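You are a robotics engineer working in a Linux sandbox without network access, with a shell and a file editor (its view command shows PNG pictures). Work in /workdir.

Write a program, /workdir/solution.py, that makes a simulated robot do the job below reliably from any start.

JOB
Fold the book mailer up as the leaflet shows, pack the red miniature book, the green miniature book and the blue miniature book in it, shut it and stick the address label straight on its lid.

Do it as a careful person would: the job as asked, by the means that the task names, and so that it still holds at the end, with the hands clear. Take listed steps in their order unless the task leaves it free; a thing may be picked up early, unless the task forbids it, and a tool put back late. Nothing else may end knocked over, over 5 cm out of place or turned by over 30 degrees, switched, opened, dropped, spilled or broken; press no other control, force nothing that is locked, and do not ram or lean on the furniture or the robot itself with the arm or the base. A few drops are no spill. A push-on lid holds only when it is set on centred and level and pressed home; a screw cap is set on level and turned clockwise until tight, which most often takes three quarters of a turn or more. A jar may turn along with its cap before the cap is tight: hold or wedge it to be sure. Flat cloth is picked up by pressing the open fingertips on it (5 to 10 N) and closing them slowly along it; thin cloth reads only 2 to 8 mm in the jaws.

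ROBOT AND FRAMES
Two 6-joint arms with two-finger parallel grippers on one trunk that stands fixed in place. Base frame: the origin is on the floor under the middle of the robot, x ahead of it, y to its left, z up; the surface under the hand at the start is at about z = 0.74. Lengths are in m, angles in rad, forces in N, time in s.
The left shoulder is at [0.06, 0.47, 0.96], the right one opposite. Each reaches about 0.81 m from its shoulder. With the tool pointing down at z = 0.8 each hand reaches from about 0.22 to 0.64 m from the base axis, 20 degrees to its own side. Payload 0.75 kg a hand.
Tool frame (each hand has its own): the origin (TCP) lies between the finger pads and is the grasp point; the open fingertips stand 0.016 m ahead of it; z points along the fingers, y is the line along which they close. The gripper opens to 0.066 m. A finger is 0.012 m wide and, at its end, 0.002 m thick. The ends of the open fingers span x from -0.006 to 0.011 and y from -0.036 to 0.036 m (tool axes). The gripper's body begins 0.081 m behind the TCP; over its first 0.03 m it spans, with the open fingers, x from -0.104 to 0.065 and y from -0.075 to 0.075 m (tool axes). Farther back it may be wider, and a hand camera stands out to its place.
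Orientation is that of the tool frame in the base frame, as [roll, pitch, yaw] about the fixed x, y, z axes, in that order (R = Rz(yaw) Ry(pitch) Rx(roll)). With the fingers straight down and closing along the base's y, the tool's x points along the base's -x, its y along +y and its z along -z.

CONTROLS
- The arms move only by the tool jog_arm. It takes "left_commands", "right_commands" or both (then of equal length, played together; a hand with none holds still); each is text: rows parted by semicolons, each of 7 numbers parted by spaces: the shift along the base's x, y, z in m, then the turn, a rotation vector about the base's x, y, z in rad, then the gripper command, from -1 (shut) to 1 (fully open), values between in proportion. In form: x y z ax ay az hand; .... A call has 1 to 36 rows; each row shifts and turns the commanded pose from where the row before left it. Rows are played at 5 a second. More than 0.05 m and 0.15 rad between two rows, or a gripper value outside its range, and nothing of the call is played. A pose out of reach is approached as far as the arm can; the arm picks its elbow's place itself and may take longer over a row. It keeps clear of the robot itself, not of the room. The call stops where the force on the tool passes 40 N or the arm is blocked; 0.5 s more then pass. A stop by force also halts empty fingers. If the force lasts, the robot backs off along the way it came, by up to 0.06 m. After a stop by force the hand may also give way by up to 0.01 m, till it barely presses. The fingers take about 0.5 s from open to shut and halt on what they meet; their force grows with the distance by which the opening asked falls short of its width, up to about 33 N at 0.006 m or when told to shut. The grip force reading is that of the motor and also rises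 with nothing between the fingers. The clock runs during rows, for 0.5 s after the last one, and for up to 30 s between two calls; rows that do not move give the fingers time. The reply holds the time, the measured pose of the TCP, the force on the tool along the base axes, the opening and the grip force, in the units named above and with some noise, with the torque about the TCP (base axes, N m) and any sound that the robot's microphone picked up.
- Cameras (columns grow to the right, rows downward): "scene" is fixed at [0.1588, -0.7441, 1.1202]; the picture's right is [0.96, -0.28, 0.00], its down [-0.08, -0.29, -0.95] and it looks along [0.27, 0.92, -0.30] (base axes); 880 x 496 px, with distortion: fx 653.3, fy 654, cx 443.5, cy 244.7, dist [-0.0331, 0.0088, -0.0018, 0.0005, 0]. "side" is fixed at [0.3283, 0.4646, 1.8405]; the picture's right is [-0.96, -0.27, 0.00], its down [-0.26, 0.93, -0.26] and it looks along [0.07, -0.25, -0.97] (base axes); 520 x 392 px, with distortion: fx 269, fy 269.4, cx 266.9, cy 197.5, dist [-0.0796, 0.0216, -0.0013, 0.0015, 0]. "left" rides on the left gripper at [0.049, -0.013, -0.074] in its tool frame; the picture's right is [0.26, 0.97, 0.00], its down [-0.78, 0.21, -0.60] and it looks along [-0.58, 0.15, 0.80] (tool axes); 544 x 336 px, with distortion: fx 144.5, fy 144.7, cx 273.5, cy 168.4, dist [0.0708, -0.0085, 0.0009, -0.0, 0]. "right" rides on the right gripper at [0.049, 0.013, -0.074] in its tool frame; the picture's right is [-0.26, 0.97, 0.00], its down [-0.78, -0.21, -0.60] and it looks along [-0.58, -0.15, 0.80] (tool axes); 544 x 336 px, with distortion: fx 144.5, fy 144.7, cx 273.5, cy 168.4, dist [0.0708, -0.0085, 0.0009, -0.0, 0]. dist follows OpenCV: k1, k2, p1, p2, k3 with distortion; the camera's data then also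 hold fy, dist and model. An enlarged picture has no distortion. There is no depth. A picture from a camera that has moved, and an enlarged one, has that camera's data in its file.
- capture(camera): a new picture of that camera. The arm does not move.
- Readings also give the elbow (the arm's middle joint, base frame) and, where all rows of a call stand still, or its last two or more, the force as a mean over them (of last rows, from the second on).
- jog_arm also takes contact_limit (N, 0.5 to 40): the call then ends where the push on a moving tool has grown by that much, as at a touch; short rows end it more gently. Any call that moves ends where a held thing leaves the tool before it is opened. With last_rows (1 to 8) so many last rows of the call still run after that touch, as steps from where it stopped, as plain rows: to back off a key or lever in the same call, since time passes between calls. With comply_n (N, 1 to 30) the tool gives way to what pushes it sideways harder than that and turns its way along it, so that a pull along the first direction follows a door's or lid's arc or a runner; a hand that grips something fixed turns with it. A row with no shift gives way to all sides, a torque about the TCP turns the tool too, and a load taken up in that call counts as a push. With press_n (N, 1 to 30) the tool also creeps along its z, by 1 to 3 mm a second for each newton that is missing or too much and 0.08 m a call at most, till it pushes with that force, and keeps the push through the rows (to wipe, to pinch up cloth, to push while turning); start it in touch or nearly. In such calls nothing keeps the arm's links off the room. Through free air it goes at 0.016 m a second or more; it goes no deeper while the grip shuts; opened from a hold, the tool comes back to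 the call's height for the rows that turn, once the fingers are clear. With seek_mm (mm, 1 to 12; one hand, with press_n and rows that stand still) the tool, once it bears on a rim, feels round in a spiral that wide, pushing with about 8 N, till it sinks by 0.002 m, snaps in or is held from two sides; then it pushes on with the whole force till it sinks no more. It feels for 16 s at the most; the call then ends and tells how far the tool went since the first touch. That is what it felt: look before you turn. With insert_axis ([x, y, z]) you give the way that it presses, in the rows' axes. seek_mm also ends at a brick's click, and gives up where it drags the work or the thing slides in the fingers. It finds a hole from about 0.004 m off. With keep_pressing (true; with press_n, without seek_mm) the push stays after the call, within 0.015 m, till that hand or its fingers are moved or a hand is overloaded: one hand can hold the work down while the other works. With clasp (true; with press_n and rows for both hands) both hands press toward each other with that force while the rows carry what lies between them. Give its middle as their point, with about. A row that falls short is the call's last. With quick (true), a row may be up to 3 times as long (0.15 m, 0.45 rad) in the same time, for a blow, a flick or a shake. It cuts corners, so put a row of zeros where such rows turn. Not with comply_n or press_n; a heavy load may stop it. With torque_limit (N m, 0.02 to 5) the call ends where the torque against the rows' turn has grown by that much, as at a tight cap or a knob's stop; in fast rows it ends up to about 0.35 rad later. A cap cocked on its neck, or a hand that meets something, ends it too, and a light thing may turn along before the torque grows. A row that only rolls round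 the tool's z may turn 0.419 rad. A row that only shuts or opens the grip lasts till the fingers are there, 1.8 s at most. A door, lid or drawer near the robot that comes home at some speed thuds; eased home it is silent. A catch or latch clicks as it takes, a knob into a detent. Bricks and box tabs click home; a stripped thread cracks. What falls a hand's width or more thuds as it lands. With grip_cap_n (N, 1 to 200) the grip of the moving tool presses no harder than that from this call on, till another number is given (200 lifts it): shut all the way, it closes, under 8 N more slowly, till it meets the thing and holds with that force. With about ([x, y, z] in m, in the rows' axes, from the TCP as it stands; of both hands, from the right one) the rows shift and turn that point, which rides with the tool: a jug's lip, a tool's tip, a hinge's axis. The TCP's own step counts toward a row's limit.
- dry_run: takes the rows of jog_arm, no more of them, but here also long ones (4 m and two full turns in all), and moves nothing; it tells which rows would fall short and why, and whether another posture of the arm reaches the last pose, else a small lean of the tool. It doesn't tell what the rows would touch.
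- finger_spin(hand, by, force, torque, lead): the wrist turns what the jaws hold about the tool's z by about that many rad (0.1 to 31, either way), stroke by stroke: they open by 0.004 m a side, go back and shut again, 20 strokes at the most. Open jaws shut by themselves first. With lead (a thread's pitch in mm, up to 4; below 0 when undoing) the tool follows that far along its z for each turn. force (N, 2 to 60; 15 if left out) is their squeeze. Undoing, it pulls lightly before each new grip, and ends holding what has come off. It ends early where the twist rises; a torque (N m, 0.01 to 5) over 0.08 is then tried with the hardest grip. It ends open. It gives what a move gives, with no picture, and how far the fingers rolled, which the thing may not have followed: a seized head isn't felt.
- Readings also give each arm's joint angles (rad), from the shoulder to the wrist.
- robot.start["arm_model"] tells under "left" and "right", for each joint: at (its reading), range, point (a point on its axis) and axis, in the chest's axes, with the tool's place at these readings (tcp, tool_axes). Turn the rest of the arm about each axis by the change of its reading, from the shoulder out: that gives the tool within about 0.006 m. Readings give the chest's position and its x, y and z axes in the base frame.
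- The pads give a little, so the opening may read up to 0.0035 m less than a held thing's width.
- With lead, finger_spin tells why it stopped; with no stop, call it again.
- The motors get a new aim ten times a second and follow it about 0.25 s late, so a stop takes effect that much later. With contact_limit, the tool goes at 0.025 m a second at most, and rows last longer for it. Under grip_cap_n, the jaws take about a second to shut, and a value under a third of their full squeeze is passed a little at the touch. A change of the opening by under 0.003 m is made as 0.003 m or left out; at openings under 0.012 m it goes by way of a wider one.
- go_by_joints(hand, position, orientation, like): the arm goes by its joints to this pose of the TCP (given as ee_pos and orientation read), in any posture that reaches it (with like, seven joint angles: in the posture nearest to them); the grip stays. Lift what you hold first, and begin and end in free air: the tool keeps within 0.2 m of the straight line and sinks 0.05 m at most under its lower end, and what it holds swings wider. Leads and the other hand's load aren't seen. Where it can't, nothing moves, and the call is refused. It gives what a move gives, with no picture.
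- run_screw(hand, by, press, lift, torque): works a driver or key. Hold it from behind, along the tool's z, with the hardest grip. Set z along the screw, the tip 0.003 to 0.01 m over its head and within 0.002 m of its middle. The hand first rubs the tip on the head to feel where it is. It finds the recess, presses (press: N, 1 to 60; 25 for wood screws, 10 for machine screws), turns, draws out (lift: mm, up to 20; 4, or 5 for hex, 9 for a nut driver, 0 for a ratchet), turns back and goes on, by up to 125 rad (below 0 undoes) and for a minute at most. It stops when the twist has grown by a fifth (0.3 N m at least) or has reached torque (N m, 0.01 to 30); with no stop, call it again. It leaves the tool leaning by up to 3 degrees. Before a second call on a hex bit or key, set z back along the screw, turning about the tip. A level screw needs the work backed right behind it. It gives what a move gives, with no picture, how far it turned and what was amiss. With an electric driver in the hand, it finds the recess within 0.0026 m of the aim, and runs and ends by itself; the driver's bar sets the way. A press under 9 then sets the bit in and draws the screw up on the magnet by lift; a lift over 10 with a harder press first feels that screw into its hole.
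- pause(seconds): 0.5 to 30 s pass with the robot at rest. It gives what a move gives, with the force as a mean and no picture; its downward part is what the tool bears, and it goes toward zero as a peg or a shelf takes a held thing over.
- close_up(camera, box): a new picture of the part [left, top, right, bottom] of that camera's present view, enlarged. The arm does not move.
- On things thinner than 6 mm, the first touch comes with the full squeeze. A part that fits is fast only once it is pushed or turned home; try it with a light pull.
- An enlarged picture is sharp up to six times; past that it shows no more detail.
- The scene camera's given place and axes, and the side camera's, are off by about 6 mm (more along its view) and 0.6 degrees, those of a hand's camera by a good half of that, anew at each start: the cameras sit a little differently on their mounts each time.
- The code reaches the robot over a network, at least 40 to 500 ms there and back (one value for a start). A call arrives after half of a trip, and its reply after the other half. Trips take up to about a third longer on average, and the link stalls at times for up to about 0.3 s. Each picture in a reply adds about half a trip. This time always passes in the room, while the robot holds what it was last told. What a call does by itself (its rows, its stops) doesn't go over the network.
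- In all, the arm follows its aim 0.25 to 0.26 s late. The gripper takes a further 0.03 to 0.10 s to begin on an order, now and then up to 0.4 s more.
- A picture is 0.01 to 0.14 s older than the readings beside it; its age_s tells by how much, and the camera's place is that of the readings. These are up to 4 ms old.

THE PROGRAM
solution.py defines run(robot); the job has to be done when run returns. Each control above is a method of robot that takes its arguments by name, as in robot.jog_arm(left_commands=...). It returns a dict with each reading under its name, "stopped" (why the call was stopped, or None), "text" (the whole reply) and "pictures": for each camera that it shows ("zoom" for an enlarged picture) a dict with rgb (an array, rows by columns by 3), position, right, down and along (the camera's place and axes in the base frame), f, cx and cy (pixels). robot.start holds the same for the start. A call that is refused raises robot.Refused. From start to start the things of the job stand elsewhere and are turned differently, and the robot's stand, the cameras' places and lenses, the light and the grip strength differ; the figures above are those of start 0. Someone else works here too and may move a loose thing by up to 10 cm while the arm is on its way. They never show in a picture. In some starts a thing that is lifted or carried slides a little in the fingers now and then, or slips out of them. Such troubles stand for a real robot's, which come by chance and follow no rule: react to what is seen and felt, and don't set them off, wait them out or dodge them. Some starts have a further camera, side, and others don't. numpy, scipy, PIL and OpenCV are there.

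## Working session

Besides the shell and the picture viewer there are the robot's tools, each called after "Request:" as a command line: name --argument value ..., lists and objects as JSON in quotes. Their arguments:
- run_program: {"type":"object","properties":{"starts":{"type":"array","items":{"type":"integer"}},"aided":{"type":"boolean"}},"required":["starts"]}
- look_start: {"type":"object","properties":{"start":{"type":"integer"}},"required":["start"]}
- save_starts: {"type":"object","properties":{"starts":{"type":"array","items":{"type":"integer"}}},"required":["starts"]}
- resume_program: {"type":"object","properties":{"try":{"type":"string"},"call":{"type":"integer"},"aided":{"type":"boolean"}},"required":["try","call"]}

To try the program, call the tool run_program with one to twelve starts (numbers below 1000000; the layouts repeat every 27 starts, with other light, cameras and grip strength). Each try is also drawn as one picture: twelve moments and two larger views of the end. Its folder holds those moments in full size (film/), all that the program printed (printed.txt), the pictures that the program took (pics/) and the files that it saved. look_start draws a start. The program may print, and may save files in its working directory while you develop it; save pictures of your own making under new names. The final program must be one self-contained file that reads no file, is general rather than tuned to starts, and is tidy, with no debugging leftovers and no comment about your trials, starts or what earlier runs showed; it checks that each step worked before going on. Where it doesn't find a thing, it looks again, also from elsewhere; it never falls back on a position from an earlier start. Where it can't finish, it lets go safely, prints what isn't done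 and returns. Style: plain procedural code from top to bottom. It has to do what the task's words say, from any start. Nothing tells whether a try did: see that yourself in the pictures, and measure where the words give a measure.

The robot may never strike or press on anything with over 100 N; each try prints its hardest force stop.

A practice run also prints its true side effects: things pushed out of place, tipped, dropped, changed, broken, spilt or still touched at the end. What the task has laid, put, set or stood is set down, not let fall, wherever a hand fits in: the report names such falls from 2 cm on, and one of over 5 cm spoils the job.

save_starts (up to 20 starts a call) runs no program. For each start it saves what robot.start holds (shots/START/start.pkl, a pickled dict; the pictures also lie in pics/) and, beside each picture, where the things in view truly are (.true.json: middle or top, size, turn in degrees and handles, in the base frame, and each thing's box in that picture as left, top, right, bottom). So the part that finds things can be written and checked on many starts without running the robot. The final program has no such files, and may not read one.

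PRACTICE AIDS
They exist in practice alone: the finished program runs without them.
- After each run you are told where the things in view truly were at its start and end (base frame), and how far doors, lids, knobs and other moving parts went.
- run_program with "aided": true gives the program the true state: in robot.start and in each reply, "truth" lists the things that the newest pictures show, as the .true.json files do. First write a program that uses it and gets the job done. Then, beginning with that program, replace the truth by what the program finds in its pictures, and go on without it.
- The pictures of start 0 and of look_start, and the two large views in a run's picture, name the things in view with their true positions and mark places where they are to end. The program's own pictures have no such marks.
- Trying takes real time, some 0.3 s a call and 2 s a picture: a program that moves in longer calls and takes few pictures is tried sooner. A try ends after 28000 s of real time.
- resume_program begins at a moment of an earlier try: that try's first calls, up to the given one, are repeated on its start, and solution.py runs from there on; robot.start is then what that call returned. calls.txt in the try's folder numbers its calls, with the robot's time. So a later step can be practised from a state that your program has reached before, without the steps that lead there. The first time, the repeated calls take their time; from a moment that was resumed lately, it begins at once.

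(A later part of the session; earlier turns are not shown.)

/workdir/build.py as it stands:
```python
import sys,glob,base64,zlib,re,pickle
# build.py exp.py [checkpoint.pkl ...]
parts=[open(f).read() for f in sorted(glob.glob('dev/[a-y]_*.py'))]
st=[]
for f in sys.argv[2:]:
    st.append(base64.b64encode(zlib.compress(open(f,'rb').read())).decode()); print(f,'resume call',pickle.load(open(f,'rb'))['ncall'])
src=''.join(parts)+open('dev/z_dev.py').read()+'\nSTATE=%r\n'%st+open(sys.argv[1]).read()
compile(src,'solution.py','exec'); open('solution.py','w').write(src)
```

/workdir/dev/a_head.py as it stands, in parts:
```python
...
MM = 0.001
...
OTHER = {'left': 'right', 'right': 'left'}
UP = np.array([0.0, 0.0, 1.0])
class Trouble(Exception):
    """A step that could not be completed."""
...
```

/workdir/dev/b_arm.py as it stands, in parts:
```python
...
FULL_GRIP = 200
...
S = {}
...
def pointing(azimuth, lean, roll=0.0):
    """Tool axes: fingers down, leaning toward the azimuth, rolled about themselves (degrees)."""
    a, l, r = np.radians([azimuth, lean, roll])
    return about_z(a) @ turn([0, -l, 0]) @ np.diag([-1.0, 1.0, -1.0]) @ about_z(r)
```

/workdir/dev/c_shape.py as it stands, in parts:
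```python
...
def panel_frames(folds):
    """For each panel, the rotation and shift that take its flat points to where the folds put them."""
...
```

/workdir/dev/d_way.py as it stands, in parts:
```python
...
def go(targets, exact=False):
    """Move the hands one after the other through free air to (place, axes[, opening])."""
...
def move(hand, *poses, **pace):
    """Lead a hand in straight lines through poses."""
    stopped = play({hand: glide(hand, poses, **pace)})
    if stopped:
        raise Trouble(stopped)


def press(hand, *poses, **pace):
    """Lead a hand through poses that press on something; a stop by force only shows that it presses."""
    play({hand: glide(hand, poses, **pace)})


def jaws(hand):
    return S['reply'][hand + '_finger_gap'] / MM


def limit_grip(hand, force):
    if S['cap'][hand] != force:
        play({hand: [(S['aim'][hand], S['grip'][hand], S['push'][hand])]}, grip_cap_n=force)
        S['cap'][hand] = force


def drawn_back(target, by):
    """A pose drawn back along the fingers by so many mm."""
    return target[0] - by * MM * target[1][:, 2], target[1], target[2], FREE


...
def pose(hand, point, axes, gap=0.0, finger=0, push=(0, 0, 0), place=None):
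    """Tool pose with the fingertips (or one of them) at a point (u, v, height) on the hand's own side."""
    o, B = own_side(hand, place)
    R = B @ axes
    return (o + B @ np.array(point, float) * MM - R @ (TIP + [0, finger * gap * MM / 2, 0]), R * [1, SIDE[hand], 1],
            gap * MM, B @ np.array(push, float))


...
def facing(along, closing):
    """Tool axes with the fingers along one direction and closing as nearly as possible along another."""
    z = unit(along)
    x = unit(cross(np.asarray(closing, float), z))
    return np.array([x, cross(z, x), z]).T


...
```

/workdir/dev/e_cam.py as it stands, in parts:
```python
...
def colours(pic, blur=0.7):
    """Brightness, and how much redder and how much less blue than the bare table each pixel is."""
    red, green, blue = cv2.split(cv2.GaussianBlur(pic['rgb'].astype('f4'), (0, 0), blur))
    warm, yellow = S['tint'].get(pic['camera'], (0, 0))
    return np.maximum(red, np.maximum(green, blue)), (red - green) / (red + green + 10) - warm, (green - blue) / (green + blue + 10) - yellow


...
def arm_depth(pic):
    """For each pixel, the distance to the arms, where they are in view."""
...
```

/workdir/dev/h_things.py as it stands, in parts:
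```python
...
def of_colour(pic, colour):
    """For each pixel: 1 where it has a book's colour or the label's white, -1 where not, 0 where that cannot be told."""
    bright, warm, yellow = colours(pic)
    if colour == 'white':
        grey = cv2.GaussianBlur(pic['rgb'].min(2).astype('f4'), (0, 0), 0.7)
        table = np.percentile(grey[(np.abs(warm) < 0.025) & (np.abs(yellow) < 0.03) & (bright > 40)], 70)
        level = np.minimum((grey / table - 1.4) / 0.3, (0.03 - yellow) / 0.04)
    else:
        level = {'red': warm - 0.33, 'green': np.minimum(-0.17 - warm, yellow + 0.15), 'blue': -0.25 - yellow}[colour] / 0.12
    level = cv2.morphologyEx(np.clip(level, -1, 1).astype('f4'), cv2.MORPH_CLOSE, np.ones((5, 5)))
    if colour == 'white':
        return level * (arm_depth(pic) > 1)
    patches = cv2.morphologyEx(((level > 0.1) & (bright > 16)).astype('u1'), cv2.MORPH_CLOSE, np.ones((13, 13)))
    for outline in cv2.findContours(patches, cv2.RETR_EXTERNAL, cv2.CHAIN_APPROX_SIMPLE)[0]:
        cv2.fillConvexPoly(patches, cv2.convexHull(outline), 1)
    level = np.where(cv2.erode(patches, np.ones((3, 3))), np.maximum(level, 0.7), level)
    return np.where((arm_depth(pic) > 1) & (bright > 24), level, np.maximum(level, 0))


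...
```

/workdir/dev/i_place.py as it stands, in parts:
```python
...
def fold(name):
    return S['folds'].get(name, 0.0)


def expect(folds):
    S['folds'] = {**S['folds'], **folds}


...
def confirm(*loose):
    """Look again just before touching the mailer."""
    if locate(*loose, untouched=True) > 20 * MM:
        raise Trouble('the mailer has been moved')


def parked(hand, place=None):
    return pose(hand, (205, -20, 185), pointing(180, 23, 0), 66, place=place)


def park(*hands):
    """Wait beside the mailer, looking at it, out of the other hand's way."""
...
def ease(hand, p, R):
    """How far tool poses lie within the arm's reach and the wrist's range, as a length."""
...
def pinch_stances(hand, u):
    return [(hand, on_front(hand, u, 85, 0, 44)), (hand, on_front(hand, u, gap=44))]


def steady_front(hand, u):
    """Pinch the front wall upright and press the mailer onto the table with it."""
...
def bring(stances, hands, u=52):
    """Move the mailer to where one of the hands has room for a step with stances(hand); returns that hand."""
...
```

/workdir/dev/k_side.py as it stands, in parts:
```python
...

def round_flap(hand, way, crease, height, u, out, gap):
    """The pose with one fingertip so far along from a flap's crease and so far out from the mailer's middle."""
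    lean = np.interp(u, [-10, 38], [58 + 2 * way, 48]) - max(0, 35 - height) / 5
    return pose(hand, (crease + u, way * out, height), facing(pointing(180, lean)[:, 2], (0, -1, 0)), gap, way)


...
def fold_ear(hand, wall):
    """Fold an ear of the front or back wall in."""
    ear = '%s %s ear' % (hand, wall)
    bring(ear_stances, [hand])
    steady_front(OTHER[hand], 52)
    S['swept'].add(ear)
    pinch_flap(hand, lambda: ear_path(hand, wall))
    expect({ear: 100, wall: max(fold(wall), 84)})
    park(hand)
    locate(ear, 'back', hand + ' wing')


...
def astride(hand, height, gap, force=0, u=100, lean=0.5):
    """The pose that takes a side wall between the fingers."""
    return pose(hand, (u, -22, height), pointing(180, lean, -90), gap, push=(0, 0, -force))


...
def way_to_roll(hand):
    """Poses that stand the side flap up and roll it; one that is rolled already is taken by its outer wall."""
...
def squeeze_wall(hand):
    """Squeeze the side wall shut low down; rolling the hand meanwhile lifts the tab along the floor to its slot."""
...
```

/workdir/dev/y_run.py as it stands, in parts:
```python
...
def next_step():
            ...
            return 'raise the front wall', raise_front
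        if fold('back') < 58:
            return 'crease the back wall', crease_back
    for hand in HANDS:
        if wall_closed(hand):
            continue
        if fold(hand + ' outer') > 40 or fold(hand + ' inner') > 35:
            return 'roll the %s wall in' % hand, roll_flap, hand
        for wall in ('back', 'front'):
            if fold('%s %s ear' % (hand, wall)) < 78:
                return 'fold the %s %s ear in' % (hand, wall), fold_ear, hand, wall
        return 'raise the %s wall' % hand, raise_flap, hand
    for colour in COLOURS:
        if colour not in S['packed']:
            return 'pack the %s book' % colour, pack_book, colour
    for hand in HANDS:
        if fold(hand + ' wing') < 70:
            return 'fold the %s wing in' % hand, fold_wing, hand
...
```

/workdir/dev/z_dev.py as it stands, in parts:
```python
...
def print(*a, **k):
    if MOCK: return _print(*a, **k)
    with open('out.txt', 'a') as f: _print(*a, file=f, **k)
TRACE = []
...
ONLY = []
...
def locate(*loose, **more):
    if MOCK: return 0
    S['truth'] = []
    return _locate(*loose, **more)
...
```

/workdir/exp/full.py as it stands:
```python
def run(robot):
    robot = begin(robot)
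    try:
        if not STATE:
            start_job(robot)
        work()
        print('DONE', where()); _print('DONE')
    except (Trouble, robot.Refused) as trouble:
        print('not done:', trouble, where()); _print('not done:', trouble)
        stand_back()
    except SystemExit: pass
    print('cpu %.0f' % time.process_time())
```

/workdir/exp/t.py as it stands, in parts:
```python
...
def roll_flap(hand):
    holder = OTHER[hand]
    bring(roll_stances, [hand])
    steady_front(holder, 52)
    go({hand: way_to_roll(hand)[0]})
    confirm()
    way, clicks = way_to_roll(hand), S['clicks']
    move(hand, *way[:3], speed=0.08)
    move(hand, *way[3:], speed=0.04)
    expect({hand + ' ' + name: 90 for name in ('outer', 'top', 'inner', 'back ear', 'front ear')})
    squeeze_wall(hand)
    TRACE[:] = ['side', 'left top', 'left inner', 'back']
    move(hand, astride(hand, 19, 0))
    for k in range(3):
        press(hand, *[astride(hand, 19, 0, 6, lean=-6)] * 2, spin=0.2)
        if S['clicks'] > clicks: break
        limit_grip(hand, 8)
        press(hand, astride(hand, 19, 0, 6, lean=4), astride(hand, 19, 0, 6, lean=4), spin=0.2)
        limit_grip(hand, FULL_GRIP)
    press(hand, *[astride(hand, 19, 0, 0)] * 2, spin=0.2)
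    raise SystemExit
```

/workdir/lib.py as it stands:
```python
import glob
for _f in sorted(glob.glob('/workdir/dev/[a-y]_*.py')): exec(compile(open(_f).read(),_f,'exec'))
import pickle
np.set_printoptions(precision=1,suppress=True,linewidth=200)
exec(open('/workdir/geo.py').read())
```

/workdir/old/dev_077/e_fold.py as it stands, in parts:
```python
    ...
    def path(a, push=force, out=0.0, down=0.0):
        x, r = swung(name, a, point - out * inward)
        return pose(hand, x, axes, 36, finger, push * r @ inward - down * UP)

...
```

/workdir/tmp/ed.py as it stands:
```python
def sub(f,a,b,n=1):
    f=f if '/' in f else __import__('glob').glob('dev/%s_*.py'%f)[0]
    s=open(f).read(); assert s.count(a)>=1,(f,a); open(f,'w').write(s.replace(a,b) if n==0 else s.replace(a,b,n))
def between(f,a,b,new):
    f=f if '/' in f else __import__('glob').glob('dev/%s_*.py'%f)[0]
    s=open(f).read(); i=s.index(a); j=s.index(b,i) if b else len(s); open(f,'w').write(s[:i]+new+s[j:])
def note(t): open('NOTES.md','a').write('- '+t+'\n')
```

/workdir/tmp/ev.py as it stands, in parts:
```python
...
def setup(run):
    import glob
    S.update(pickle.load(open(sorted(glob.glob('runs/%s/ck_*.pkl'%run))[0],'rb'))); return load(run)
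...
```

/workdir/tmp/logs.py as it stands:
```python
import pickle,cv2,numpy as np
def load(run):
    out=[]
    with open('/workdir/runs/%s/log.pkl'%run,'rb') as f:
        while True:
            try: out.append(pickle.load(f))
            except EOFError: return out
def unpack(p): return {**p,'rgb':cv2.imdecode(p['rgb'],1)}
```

Request:
resume_program --try "089_start4" --call 190 --aided true

```text
start 4: the program ran to its end; ended at 383 s after 43 calls; force stops 0; side effects: parcel front is still touched; parcel left side is still touched; parcel left inner is still touched; picture: runs/092_start4/film.png
truly, at the start (base frame, m): book mailer middle [0.381, -0.025, 0.741], turned -89.0 degrees; miniature book middle [0.544, 0.475, 0.76], turned -153.0 degrees; book mailer inside top [0.385, -0.025, 0.743], turned -89.0 degrees; miniature book middle [0.597, 0.381, 0.76], turned -150.0 degrees; miniature book middle [0.651, 0.287, 0.76], turned -147.0 degrees; address label middle [0.383, -0.333, 0.815], turned -123.0 degrees; book mailer front wall middle [0.298, -0.027, 0.741], turned to 0.0 degrees (shut 90.0, open 0.0); book mailer right front ear middle [0.302, -0.149, 0.741], turned to -0.0 degrees (shut 90.0, open 0.0); book mailer right outer wall middle [0.384, -0.16, 0.741], turned to -0.0 degrees (shut 90.0, open 0.0); book mailer back wall middle [0.464, -0.024, 0.741], turned to -0.0 degrees (shut 90.0, open 0.0); book mailer right wall top middle [0.384, -0.195, 0.741], turned to -0.0 degrees (shut 90.0, open 0.0); book mailer left front ear middle [0.297, 0.096, 0.741], turned to -0.0 degrees (shut 90.0, open 0.0); book mailer right back ear middle [0.465, -0.146, 0.741], turned to 0.0 degrees (shut 90.0, open 0.0);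 book mailer left outer wall middle [0.379, 0.11, 0.741], turned to -0.0 degrees (shut 90.0, open 0.0); book mailer right inner wall middle [0.385, -0.229, 0.741], turned to -0.0 degrees (shut 90.0, open 0.0); book mailer left inner wall middle [0.378, 0.179, 0.741], turned to -0.0 degrees (shut 90.0, open 0.0)
truly, at the end (base frame, m): book mailer middle [0.418, -0.009, 0.743], turned -89.0 degrees; miniature book middle [0.544, 0.475, 0.76], turned -153.0 degrees; book mailer inside top [0.422, -0.009, 0.744], turned -89.0 degrees; miniature book middle [0.597, 0.381, 0.76], turned -150.0 degrees; miniature book middle [0.651, 0.287, 0.76], turned -147.0 degrees; address label middle [0.383, -0.333, 0.815], turned -123.0 degrees; book mailer left front ear middle [0.387, 0.09, 0.774], turned to 89.5 degrees (shut 90.0, open 0.0); book mailer left outer wall middle [0.416, 0.094, 0.776], turned to 89.9 degrees (shut 90.0, open 0.0); book mailer left inner wall middle [0.416, 0.087, 0.778], turned to 107.3 degrees (shut 90.0, open 0.0); book mailer left wall top middle [0.416, 0.09, 0.808], turned to 72.9 degrees (shut 90.0, open 0.0); book mailer left back ear middle [0.447, 0.091, 0.776], turned to 89.5 degrees (shut 90.0, open 0.0); book mailer right front ear middle [0.354, -0.128, 0.771], turned to -40.2 degrees (shut 90.0, open 0.0); book mailer front wall middle [0.366, -0.01, 0.774], turned to 90.3 degrees (shut 90.0, open 0.0); book mailer right outer wall middle [0.421, -0.144, 0.742], turned to 0.6 degrees (shut 90.0, open 0.0); book mailer left lid wing middle [0.473, 0.106, 0.857], turned to 1.1 degrees (shut 90.0, open 0.0); book mailer back wall middle [0.471, -0.008, 0.775], turned to 86.7 degrees (shut 90.0, open 0.0)
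truly, parts that move: book mailer front wall turns from 90 (shut) to 0 (open) degrees: 0 at the start, 0 to 91.5 on the way, 90.3 at the end; book mailer right front ear turns from 90 (shut) to 0 (open) degrees: -0 at the start, -40.2 to -0 on the way, -40.2 at the end; book mailer right outer wall turns from 90 (shut) to 0 (open) degrees: -0 at the start, -0 to 0.6 on the way, 0.6 at the end; book mailer back wall turns from 90 (shut) to 0 (open) degrees: -0 at the start, -0 to 86.9 on the way, 86.7 at the end; book mailer right wall top turns from 90 (shut) to 0 (open) degrees: -0 at the start, -0 to 0.1 on the way, 0.1 at the end; book mailer left front ear turns from 90 (shut) to 0 (open) degrees: -0 at the start, -0 to 100.9 on the way, 89.5 at the end; book mailer right back ear turns from 90 (shut) to 0 (open) degrees: 0 at the start, -24 to 0 on the way, -24 at the end; book mailer left outer wall turns from 90 (shut) to 0 (open) degrees: -0 at the start, -0 to 90.4 on the way, 89.9 at the end
```

```bash
cd /workdir && cut -c1-200 runs/092_start4/out.txt; cat > tmp/q.py <<'E'
exec(open('tmp/ev.py').read().split("if __name__")[0])
import glob
for run in sorted(glob.glob('runs/08[89]_*')):
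    L=setup(run[5:]); e=[e for e in L if e['kind']=='find' and e['colour']=='red'][0]
    S.update(box=e['box'],folds=e['folds'],load=e['load'],things=e['things'])
    pic=unpack(e['pics'][0]); b,w,y=colours(pic); ok=(b>24)&(arm_depth(pic)>1)
    red=ok&(w>.33)&(y<.15); rim=ok&(y>.22)&(w>.1)
    f=lambda m:'n%d w%s y%s'%(m.sum(),(np.percentile(w[m],[5,50,95])*100).round().astype(int),(np.percentile(y[m],[5,50,95])*100).round().astype(int)) if m.sum() else '-'
    print(run[5:],'red',f(ok&(w>.45)),'| rim',f(rim))
E
python3 tmp/q.py
```

```text
>> roll the left wall in [190, 331s] 425,-8,-97 B88 F89 LBE97 LFE100 LO43 LT26 LW8 RBE-22 RFE-41 RW-12
   plan roll_stances left 27 [420. -10. -90.]
    ~ 195 roll_flap/bring m[2,0,0] n102 s0.48 tilt1 | e[-1,0,0] LW=1(+7)
   plan roll_stances left 27 None
    ~ 198 roll_flap/c m[0,0,0] n45 s0.43  | e[-1,0,0] LT=32(-6) LW=1(+7)
   squeezed 9.0
  206 roll_flap:2400 box -1,-1,1 B87 F91 LBE90 LFE90 LI117 LO90 LT62 | l [101, -23, 17] g8.2 F[11, -8, -1]
  208 roll_flap:2402 box -1,-1,1 B87 F91 LBE90 LFE90 LI114 LO90 LT66 | l [102, -23, 15] g9.0 F[11, -8, 3]
  210 roll_flap:2404 box -1,-1,1 B87 F91 LBE90 LFE90 LI113 LO90 LT66 | l [102, -23, 15] g9.4 F[10, -6, 3]
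  212 roll_flap:2405 box -1,-1,1 B87 F91 LBE90 LFE90 LI116 LO90 LT64 | l [101, -23, 14] g9.0 F[-12, 11, -5]
  214 roll_flap:2406 box -1,-1,1 B87 F91 LBE90 LFE90 LI116 LO90 LT64 | l [101, -23, 14] g8.6 F[-11, 10, -7]
  216 roll_flap:2402 box -2,-1,1 B87 F91 LBE90 LFE90 LI105 LO90 LT75 | l [102, -23, 14] g9.0 F[11, -7, 3]
  218 roll_flap:2404 box -2,-1,1 B87 F91 LBE90 LFE90 LI105 LO90 LT75 | l [102, -23, 14] g9.4 F[10, -7, 3]
  220 roll_flap:2405 box -2,-1,1 B87 F90 LBE90 LFE90 LI111 LO90 LT69 | l [102, -24, 13] g9.0 F[-11, 9, -3]
  222 roll_flap:2406 box -2,-1,1 B87 F90 LBE90 LFE90 LI111 LO90 LT69 | l [102, -24, 13] g8.6 F[-8, 6, -5]
  224 roll_flap:2402 box -2,-1,1 B87 F90 LBE90 LFE90 LI101 LO90 LT79 | l [103, -24, 13] g9.0 F[10, -9, -1]
  226 roll_flap:2404 box -2,-1,1 B87 F90 LBE90 LFE90 LI101 LO90 LT79 | l [103, -24, 13] g9.4 F[3, -2, 1]
  228 roll_flap:2405 box -2,-1,1 B87 F90 LBE90 LFE90 LI108 LO90 LT72 | l [102, -23, 13] g9.0 F[-12, 10, -3]
  230 roll_flap:2406 box -2,-1,1 B87 F90 LBE90 LFE90 LI108 LO90 LT72 | l [102, -23, 13] g8.6 F[-11, 11, -4]
  232 roll_flap:2407 box -3,-1,1 B87 F90 LBE90 LFE90 LI107 LO90 LT73 | l [103, -24, 15] g8.2 F[9, -9, -2]
cpu 3
088_start0 red n603 w[50 71 74] y[-7 -2 21] | rim n1750 w[21 24 26] y[23 27 30]
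088_start1 red n1043 w[49 73 78] y[-12  -5  21] | rim n1798 w[21 24 28] y[23 28 31]
088_start2 red n501 w[49 73 77] y[-9 -5 21] | rim n2971 w[22 24 26] y[22 25 30]
088_start3 red n1120 w[52 74 79] y[-12  -5  19] | rim n1440 w[20 23 27] y[22 26 32]
088_start7 red n348 w[53 72 75] y[-9 -5 21] | rim n1783 w[20 23 26] y[23 28 32]
088_start9 red n270 w[52 71 74] y[-10  -6  14] | rim n1411 w[22 24 26] y[22 25 28]
089_start1 red n1048 w[48 73 78] y[-12  -5  21] | rim n1782 w[21 24 28] y[23 28 31]
089_start4 red n402 w[49 70 76] y[-8 -1 23] | rim n2707 w[19 21 24] y[22 24 30]
089_start5 red n428 w[50 70 75] y[-7  0 19] | rim n1512 w[19 22 25] y[23 25 29]
089_start6 red n1350 w[49 71 75] y[-16 -11  13] | rim n1716 w[20 23 25] y[23 27 29]
089_start7 red n335 w[53 72 75] y[-9 -5 22] | rim n1794 w[20 23 26] y[23 28 32]
089_start9 red n258 w[48 71 74] y[-10  -7  14] | rim n1437 w[22 24 26] y[22 25 28]
```

```bash
cd /workdir && python3 - <<'E'
exec(open('tmp/ed.py').read())
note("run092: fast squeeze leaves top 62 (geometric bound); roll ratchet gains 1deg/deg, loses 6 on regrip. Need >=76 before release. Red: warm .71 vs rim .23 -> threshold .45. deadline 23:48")
sub('h',"'red': warm - 0.33,","'red': warm - 0.45,")
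E
cat exp/full.py > exp/t.py; cat >> exp/t.py <<'E'
ONLY[:] = ['left top', 'back']
STOP = lambda name, n: n > 1 or 'right' in name
def roll_flap(hand):
    holder = OTHER[hand]
    bring(roll_stances, [hand])
    steady_front(holder, 52)
    go({hand: way_to_roll(hand)[0]})
    confirm()
    way, clicks = way_to_roll(hand), S['clicks']
    move(hand, *way[:3], speed=0.08)
    move(hand, *way[3:], speed=0.04)
    expect({hand + ' ' + name: 90 for name in ('outer', 'top', 'inner', 'back ear', 'front ear')})
    squeeze_wall(hand)
    for N, lean in ((8, 0.5), (14, 0.5), (8, -5), (14, -5), (20, 0.5), (20, -5)):
        print('N', N, lean)
        limit_grip(hand, 4)
        press(hand, astride(hand, 26, 0), astride(hand, 26, 0), speed=0.03)
        limit_grip(hand, N)
        TRACE[:] = ['side', 'left top']
        press(hand, astride(hand, 26, 0), astride(hand, 26, 0), speed=0.03)
        press(hand, astride(hand, 24, 0, N * 0.8), astride(hand, 8, 0, N * 1.25, lean=lean), speed=0.02)
        TRACE[:] = []
        if S['clicks'] > clicks: break
        press(hand, *[astride(hand, 12, 0)] * 2)
    raise SystemExit
E
python3 build.py exp/t.py runs/089_start4/ck_190.pkl
```

```text
runs/089_start4/ck_190.pkl resume call 190
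```

Request:
resume_program --try "089_start4" --call 190 --aided true

```text
start 4: the program ran to its end; ended at 367 s after 22 calls; force stops 0; side effects: parcel front is still touched; parcel left side is still touched; parcel left inner is still touched; picture: runs/093_start4/film.png
truly, at the start (base frame, m): book mailer middle [0.381, -0.025, 0.741], turned -89.0 degrees; miniature book middle [0.544, 0.475, 0.76], turned -153.0 degrees; book mailer inside top [0.385, -0.025, 0.743], turned -89.0 degrees; miniature book middle [0.597, 0.381, 0.76], turned -150.0 degrees; miniature book middle [0.651, 0.287, 0.76], turned -147.0 degrees; address label middle [0.383, -0.333, 0.815], turned -123.0 degrees; book mailer front wall middle [0.298, -0.027, 0.741], turned to 0.0 degrees (shut 90.0, open 0.0); book mailer right front ear middle [0.302, -0.149, 0.741], turned to -0.0 degrees (shut 90.0, open 0.0); book mailer right outer wall middle [0.384, -0.16, 0.741], turned to -0.0 degrees (shut 90.0, open 0.0); book mailer back wall middle [0.464, -0.024, 0.741], turned to -0.0 degrees (shut 90.0, open 0.0); book mailer right wall top middle [0.384, -0.195, 0.741], turned to -0.0 degrees (shut 90.0, open 0.0); book mailer left front ear middle [0.297, 0.096, 0.741], turned to -0.0 degrees (shut 90.0, open 0.0); book mailer right back ear middle [0.465, -0.146, 0.741], turned to 0.0 degrees (shut 90.0, open 0.0); book mailer left outer wall middle [0.379, 0.11, 0.741], turned to -0.0 degrees (shut 90.0, open 0.0); book mailer right inner wall middle [0.385, -0.229, 0.741], turned to -0.0 degrees (shut 90.0, open 0.0); book mailer left inner wall middle [0.378, 0.179, 0.741], turned to -0.0 degrees (shut 90.0, open 0.0)
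truly, at the end (base frame, m): book mailer middle [0.419, -0.012, 0.741], turned -90.0 degrees; miniature book middle [0.544, 0.475, 0.76], turned -153.0 degrees; book mailer inside top [0.423, -0.012, 0.743], turned -90.0 degrees; miniature book middle [0.597, 0.381, 0.76], turned -150.0 degrees; miniature book middle [0.651, 0.287, 0.76], turned -147.0 degrees; address label middle [0.383, -0.333, 0.815], turned -123.0 degrees; book mailer left front ear middle [0.39, 0.088, 0.771], turned to 89.5 degrees (shut 90.0, open 0.0); book mailer left outer wall middle [0.419, 0.092, 0.773], turned to 89.7 degrees (shut 90.0, open 0.0); book mailer left inner wall middle [0.419, 0.085, 0.775], turned to 96.8 degrees (shut 90.0, open 0.0); book mailer left wall top middle [0.419, 0.088, 0.805], turned to 83.6 degrees (shut 90.0, open 0.0); book mailer left back ear middle [0.448, 0.089, 0.772], turned to 89.5 degrees (shut 90.0, open 0.0); book mailer right front ear middle [0.354, -0.129, 0.772], turned to -40.2 degrees (shut 90.0, open 0.0); book mailer front wall middle [0.368, -0.012, 0.773], turned to 90.7 degrees (shut 90.0, open 0.0); book mailer right outer wall middle [0.42, -0.147, 0.742], turned to 0.3 degrees (shut 90.0, open 0.0); book mailer left lid wing middle [0.473, 0.104, 0.854], turned to 1.1 degrees (shut 90.0, open 0.0); book mailer back wall middle [0.472, -0.011, 0.773], turned to 88.4 degrees (shut 90.0, open 0.0)
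truly, parts that move: book mailer front wall turns from 90 (shut) to 0 (open) degrees: 0 at the start, 0 to 91.2 on the way, 90.7 at the end; book mailer right front ear turns from 90 (shut) to 0 (open) degrees: -0 at the start, -40.2 to -0 on the way, -40.2 at the end; book mailer right outer wall turns from 90 (shut) to 0 (open) degrees: -0 at the start, -0 to 0.4 on the way, 0.3 at the end; book mailer back wall turns from 90 (shut) to 0 (open) degrees: -0 at the start, -0 to 88.4 on the way, 88.4 at the end; book mailer right wall top turns from 90 (shut) to 0 (open) degrees: -0 at the start, -0 to 0.1 on the way, 0.1 at the end; book mailer left front ear turns from 90 (shut) to 0 (open) degrees: -0 at the start, -0 to 100.9 on the way, 89.5 at the end; book mailer right back ear turns from 90 (shut) to 0 (open) degrees: 0 at the start, -24 to 0 on the way, -24 at the end; book mailer left outer wall turns from 90 (shut) to 0 (open) degrees: -0 at the start, -0 to 90.5 on the way, 89.7 at the end
```

```bash
cd /workdir && cut -c1-200 runs/093_start4/out.txt | tail -n +6
```

```text
   squeezed 9.4
N 8 0.5
  209 roll_flap:2405 box -0,-2,1 B87 LT77 | l [101, -19, 24] g9.0 F[-8, 8, -10]
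   TEXT 211 ['heard: click']
  211 roll_flap:2406 box -1,-1,1 B88 LT84 | l [101, -20, 10] g9.4 F[0, 3, 14]
cpu 3
```

```bash
cd /workdir && python3 - <<'E'
exec(open('tmp/ed.py').read())
note("run093: cap4 + slide up to h26 + cap8 drag -> click. Loop it till click with rising force.")
sub('k','''    limit_grip(hand, 8)
    if S['clicks'] == clicks:
        press(hand, astride(hand, 19, 0, 6), astride(hand, 8, 0, 10), speed=0.02)
    press(hand, *[astride(hand, 15, 0)] * 2)
    limit_grip(hand, FULL_GRIP)
''','''    for force in (8, 12, 16, 16):
        if S['clicks'] > clicks:
            break
        print('   stroke', force)  # DEV
        limit_grip(hand, 4)
        press(hand, *[astride(hand, 26, 0)] * 2, speed=0.03)
        limit_grip(hand, force)
        press(hand, *[astride(hand, 26, 0)] * 2, astride(hand, 24, 0, 0.8 * force), astride(hand, 8, 0, 1.25 * force), speed=0.02)
    limit_grip(hand, 8)
    press(hand, *[astride(hand, 15, 0)] * 2)
    limit_grip(hand, FULL_GRIP)
''')
sub('k',"    locate(ear, 'back', hand + ' wing')","    locate(ear, 'back')")
sub('k',"""    park(hand)
    locate(hand + ' outer')
""","""    park(hand)
    locate(hand + ' outer', hand + ' wing')
""")
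sub('k','''def round_flap(hand, way''','''def on_wing(hand, angle, gap=0, back=0):
    """The pose that takes a wing of the upright lid between the fingers, or so many mm short of it."""
    R, t = panel_frames({**S['folds'], 'right wing': angle})['right wing']
    return drawn_back(pose(hand, R @ [120, 165, 0] + t / MM + 1.5 * UP, facing(R @ (-0.5, -0.87, 0), -R[:, 2]), gap), back)


def bend_stances(hand):
    return pinch_stances(OTHER[hand], 52) + [(hand, on_wing(hand, *x)) for x in [(0, 44, 60), (0,), (-40,), (-17, 36, 60)]]


def bend_wing(hand):
    """Bend a wing backward, so that the side flap does not catch it."""
    bring(bend_stances, [hand])
    steady_front(OTHER[hand], 52)
    go({hand: on_wing(hand, 5, 44, 60)}, True)
    confirm('back')
    move(hand, on_wing(hand, 5, 44, 60), *[on_wing(hand, 5, gap) for gap in (44, 20, 0, 0, 0)], speed=0.08)
    if jaws(hand) < 1.2:
        raise Trouble('the wing is not between the fingers')
    move(hand, *[on_wing(hand, *x) for x in [(-10,), (-25,), (-40,), (-40,), (-28,), (-17, 8), (-17, 36), (-17, 36), (-17, 36, 60)]], speed=0.08)
    expect({hand + ' wing': -17})
    park(hand)
    locate('back')


def round_flap(hand, way''')
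sub('y','''        for wall in ('back', 'front'):
''','''        if -6 < fold(hand + ' wing') < 30:
            return 'bend the %s wing back' % hand, bend_wing, hand
        for wall in ('back', 'front'):
''')
sub('i','''    return pose(hand, (205, -20, 185), pointing(180, 23, 0), 66, place=place)
''','''    for u, v in [(205, -20), (205, -60), (235, -80), (260, -120), (300, -150)]:
        target = pose(hand, (u, v, 185), pointing(180, 23, 0), 66, place=place)
        if ease(hand, *target[:2]) > 0:
            break
    return target
''')
E
cat > tmp/q.py <<'E'
import sys; sys.path.insert(0,'tmp')
from logs import *
L=load('089_start7')
ims=[cv2.resize(unpack(p)['rgb'][...,::-1],(544,336)) for e in L if e['kind']=='snap' for p in e['pics']]
print([(e['call'],e['caller'][-20:]) for e in L if e['kind']=='snap'])
cv2.imwrite('tmp/b.png',np.vstack([np.hstack(ims[:3]),np.hstack(ims[3:6])]))
E
python3 tmp/q.py
```

```text
[(640, 'ick_label/take_label'), (647, 'ick_label/take_label'), (657, 'stick_label'), (667, 'stick_label'), (673, 'stick_label')]
```

View /workdir/tmp/b.png

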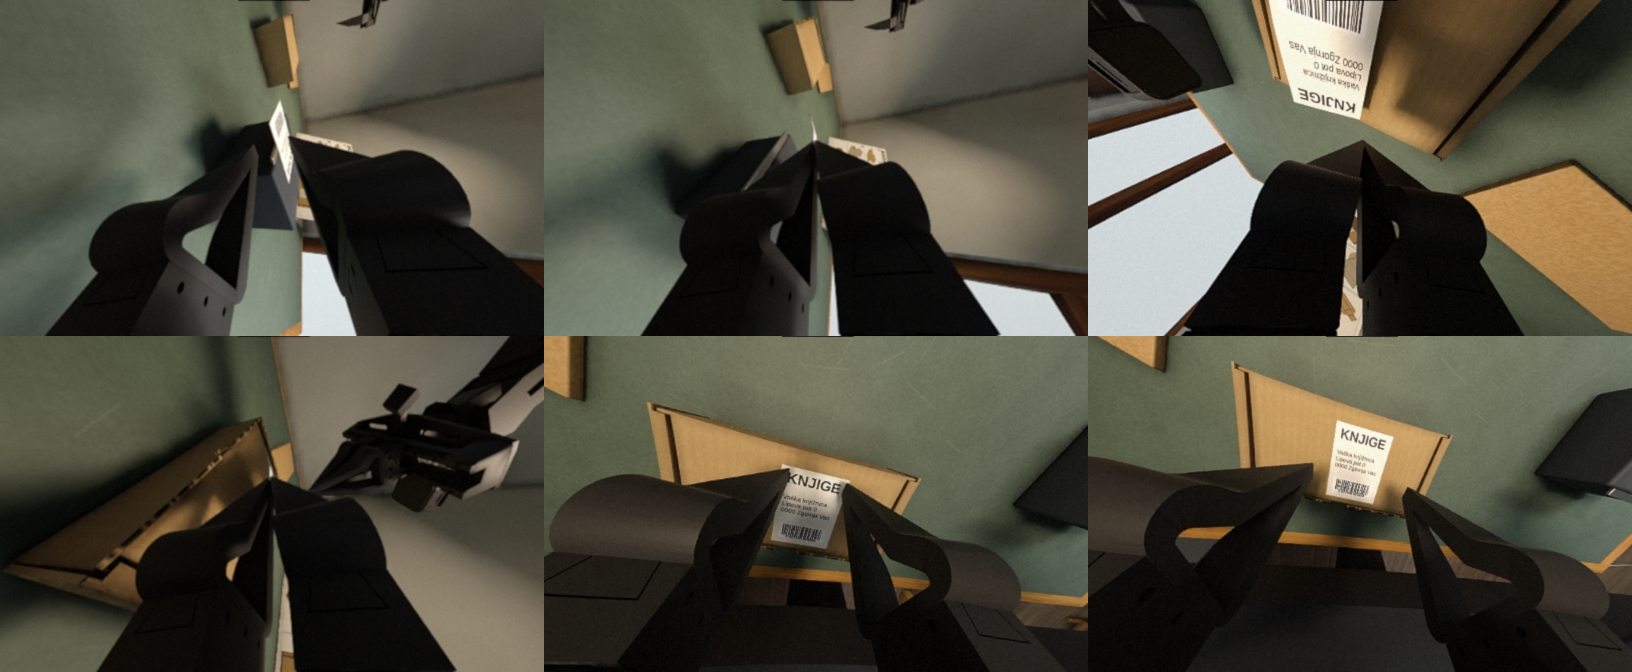

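```bash
cd /workdir && cat tmp/ed.py; grep -n "def sample_at" -A10 dev/e_cam.py; grep -n "find_shape" dev/*.py; grep -n "52\b\|-20)" dev/[i-n]_*.py | grep "pinch_stances\|steady_front\|on_front\|bring\|carry"; grep -h "book \(red\|green\|blue\) \[" runs/089_start{1,5,7}/out.txt | cut -c1-120
```

```text
def sub(f,a,b,n=1):
    f=f if '/' in f else __import__('glob').glob('dev/%s_*.py'%f)[0]
    s=open(f).read(); assert s.count(a)>=1,(f,a); open(f,'w').write(s.replace(a,b) if n==0 else s.replace(a,b,n))
def between(f,a,b,new):
    f=f if '/' in f else __import__('glob').glob('dev/%s_*.py'%f)[0]
    s=open(f).read(); i=s.index(a); j=s.index(b,i) if b else len(s); open(f,'w').write(s[:i]+new+s[j:])
def note(t): open('NOTES.md','a').write('- '+t+'\n')
48:def sample_at(pic, image, points, outside=0.0):
49-    """The image's values where the points appear in it."""
50-    p, R = camera_pose(pic)
51-    c = (points - p) @ R
52-    return np.where(c[..., 2] > 0.35 * np.linalg.norm(c, axis=-1), sample(image, pixels(pic, c), outside), outside)
53-
54-
55-def colours(pic, blur=0.7):
56-    """Brightness, and how much redder and how much less blue than the bare table each pixel is."""
57-    red, green, blue = cv2.split(cv2.GaussianBlur(pic['rgb'].astype('f4'), (0, 0), blur))
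58-    warm, yellow = S['tint'].get(pic['camera'], (0, 0))
dev/e_cam.py:130:def find_shape(views, outlines, z, low, high, cell, yaws):
dev/f_cal.py:14:    return find_shape(views, outlines, TABLE + 2 * HALF, (0.15, -0.25), (0.55, 0.35), 5 * MM, np.radians(np.arange(-180, 180, 3)))[0]
dev/h_things.py:56:    place, score = find_shape(views, [CORNERS * size * MM], z, np.subtract(middle, reach), np.add(middle, reach), 3 * MM, yaws)
dev/i_place.py:192:def bring(stances, hands, u=52):
dev/k_side.py:16:    return pinch_stances(OTHER[hand], 52) + [(hand, on_wing(hand, *x)) for x in [(0, 44, 60), (0,), (-40,), (-17, 36, 60)]]
dev/k_side.py:22:    steady_front(OTHER[hand], 52)
dev/k_side.py:86:    return pinch_stances(OTHER[hand], 52) + [(hand, under_flap(hand, *x)) for x in [
dev/k_side.py:98:    steady_front(OTHER[hand], 52)
dev/k_side.py:110:    steady_front(holder, 52)
dev/k_side.py:113:    move(holder, on_front(holder, 52), on_front(holder, 52, 60, v=-48.5), speed=0.06)
dev/k_side.py:115:    move(holder, on_front(holder, 52), on_front(holder, 52, force=10), speed=0.06)
dev/k_side.py:161:    return pinch_stances(OTHER[hand], 52) + [(hand, target) for target in (
dev/k_side.py:184:    steady_front(holder, 52)
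dev/m_shut.py:17:    return pinch_stances(OTHER[hand], -20) + path_stances(hand, wing_path(hand))
dev/m_shut.py:22:    bring(wing_stances, [hand], -20)
dev/m_shut.py:23:    steady_front(OTHER[hand], -20)
   book red [27.1  2.2  0.3] [[28, 1, 10, 0]]
   book red [53.9  4.8  2. ] [[55, 4, 10, 2]]
   book red [59.9  7.   3.6] [[62, 5, 10, 2]]
   book green [-28.8   2.7   0.5] [[62, 5, 10, 2], [-27, 2, 10, 0]]
   book green [-58.    7.3  -7.6] [[62, 5, 10, 2], [-57, 7, 10, -8]]
   book blue [-0.4  5.4 -1.2] [[62, 5, 10, 2], [-60, 7, 10, -7], [1, 1, 10, -1]]
   book red [27.9  3.   0.1] [[29, 0, 10, 0]]
   book red [56.9  3.  -0.5] [[58, 1, 10, 0]]
   book red [59.7  3.7 -0.2] [[60, 2, 10, 0]]
   book green [-27.9   6.3   0. ] [[60, 2, 10, 0], [-28, 4, 10, 0]]
   book green [-55.3  10.3  -7.6] [[60, 1, 10, 0], [-56, 8, 10, -7]]
   book blue [4.3 5.2 0.1] [[64, 1, 10, 0], [-56, 8, 10, -7], [5, 3, 10, 0]]
   book red [26.8  2.6  0.1] [[26, 1, 10, 0]]
   book red [53.   6.3  1.6] [[53, 4, 10, 1]]
   book red [59.9  7.1  0.9] [[60, 5, 10, 1]]
   book green [-29.9   1.8  -0.6] [[60, 5, 10, 1], [-29, 1, 10, -1]]
   book green [-56.5   7.4  -7.7] [[61, 5, 10, 0], [-57, 6, 10, -8]]
   book blue [ 2.   4.3 -0.8] [[63, 6, 10, 1], [-58, 6, 10, -8], [2, 2, 10, -1]]
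```

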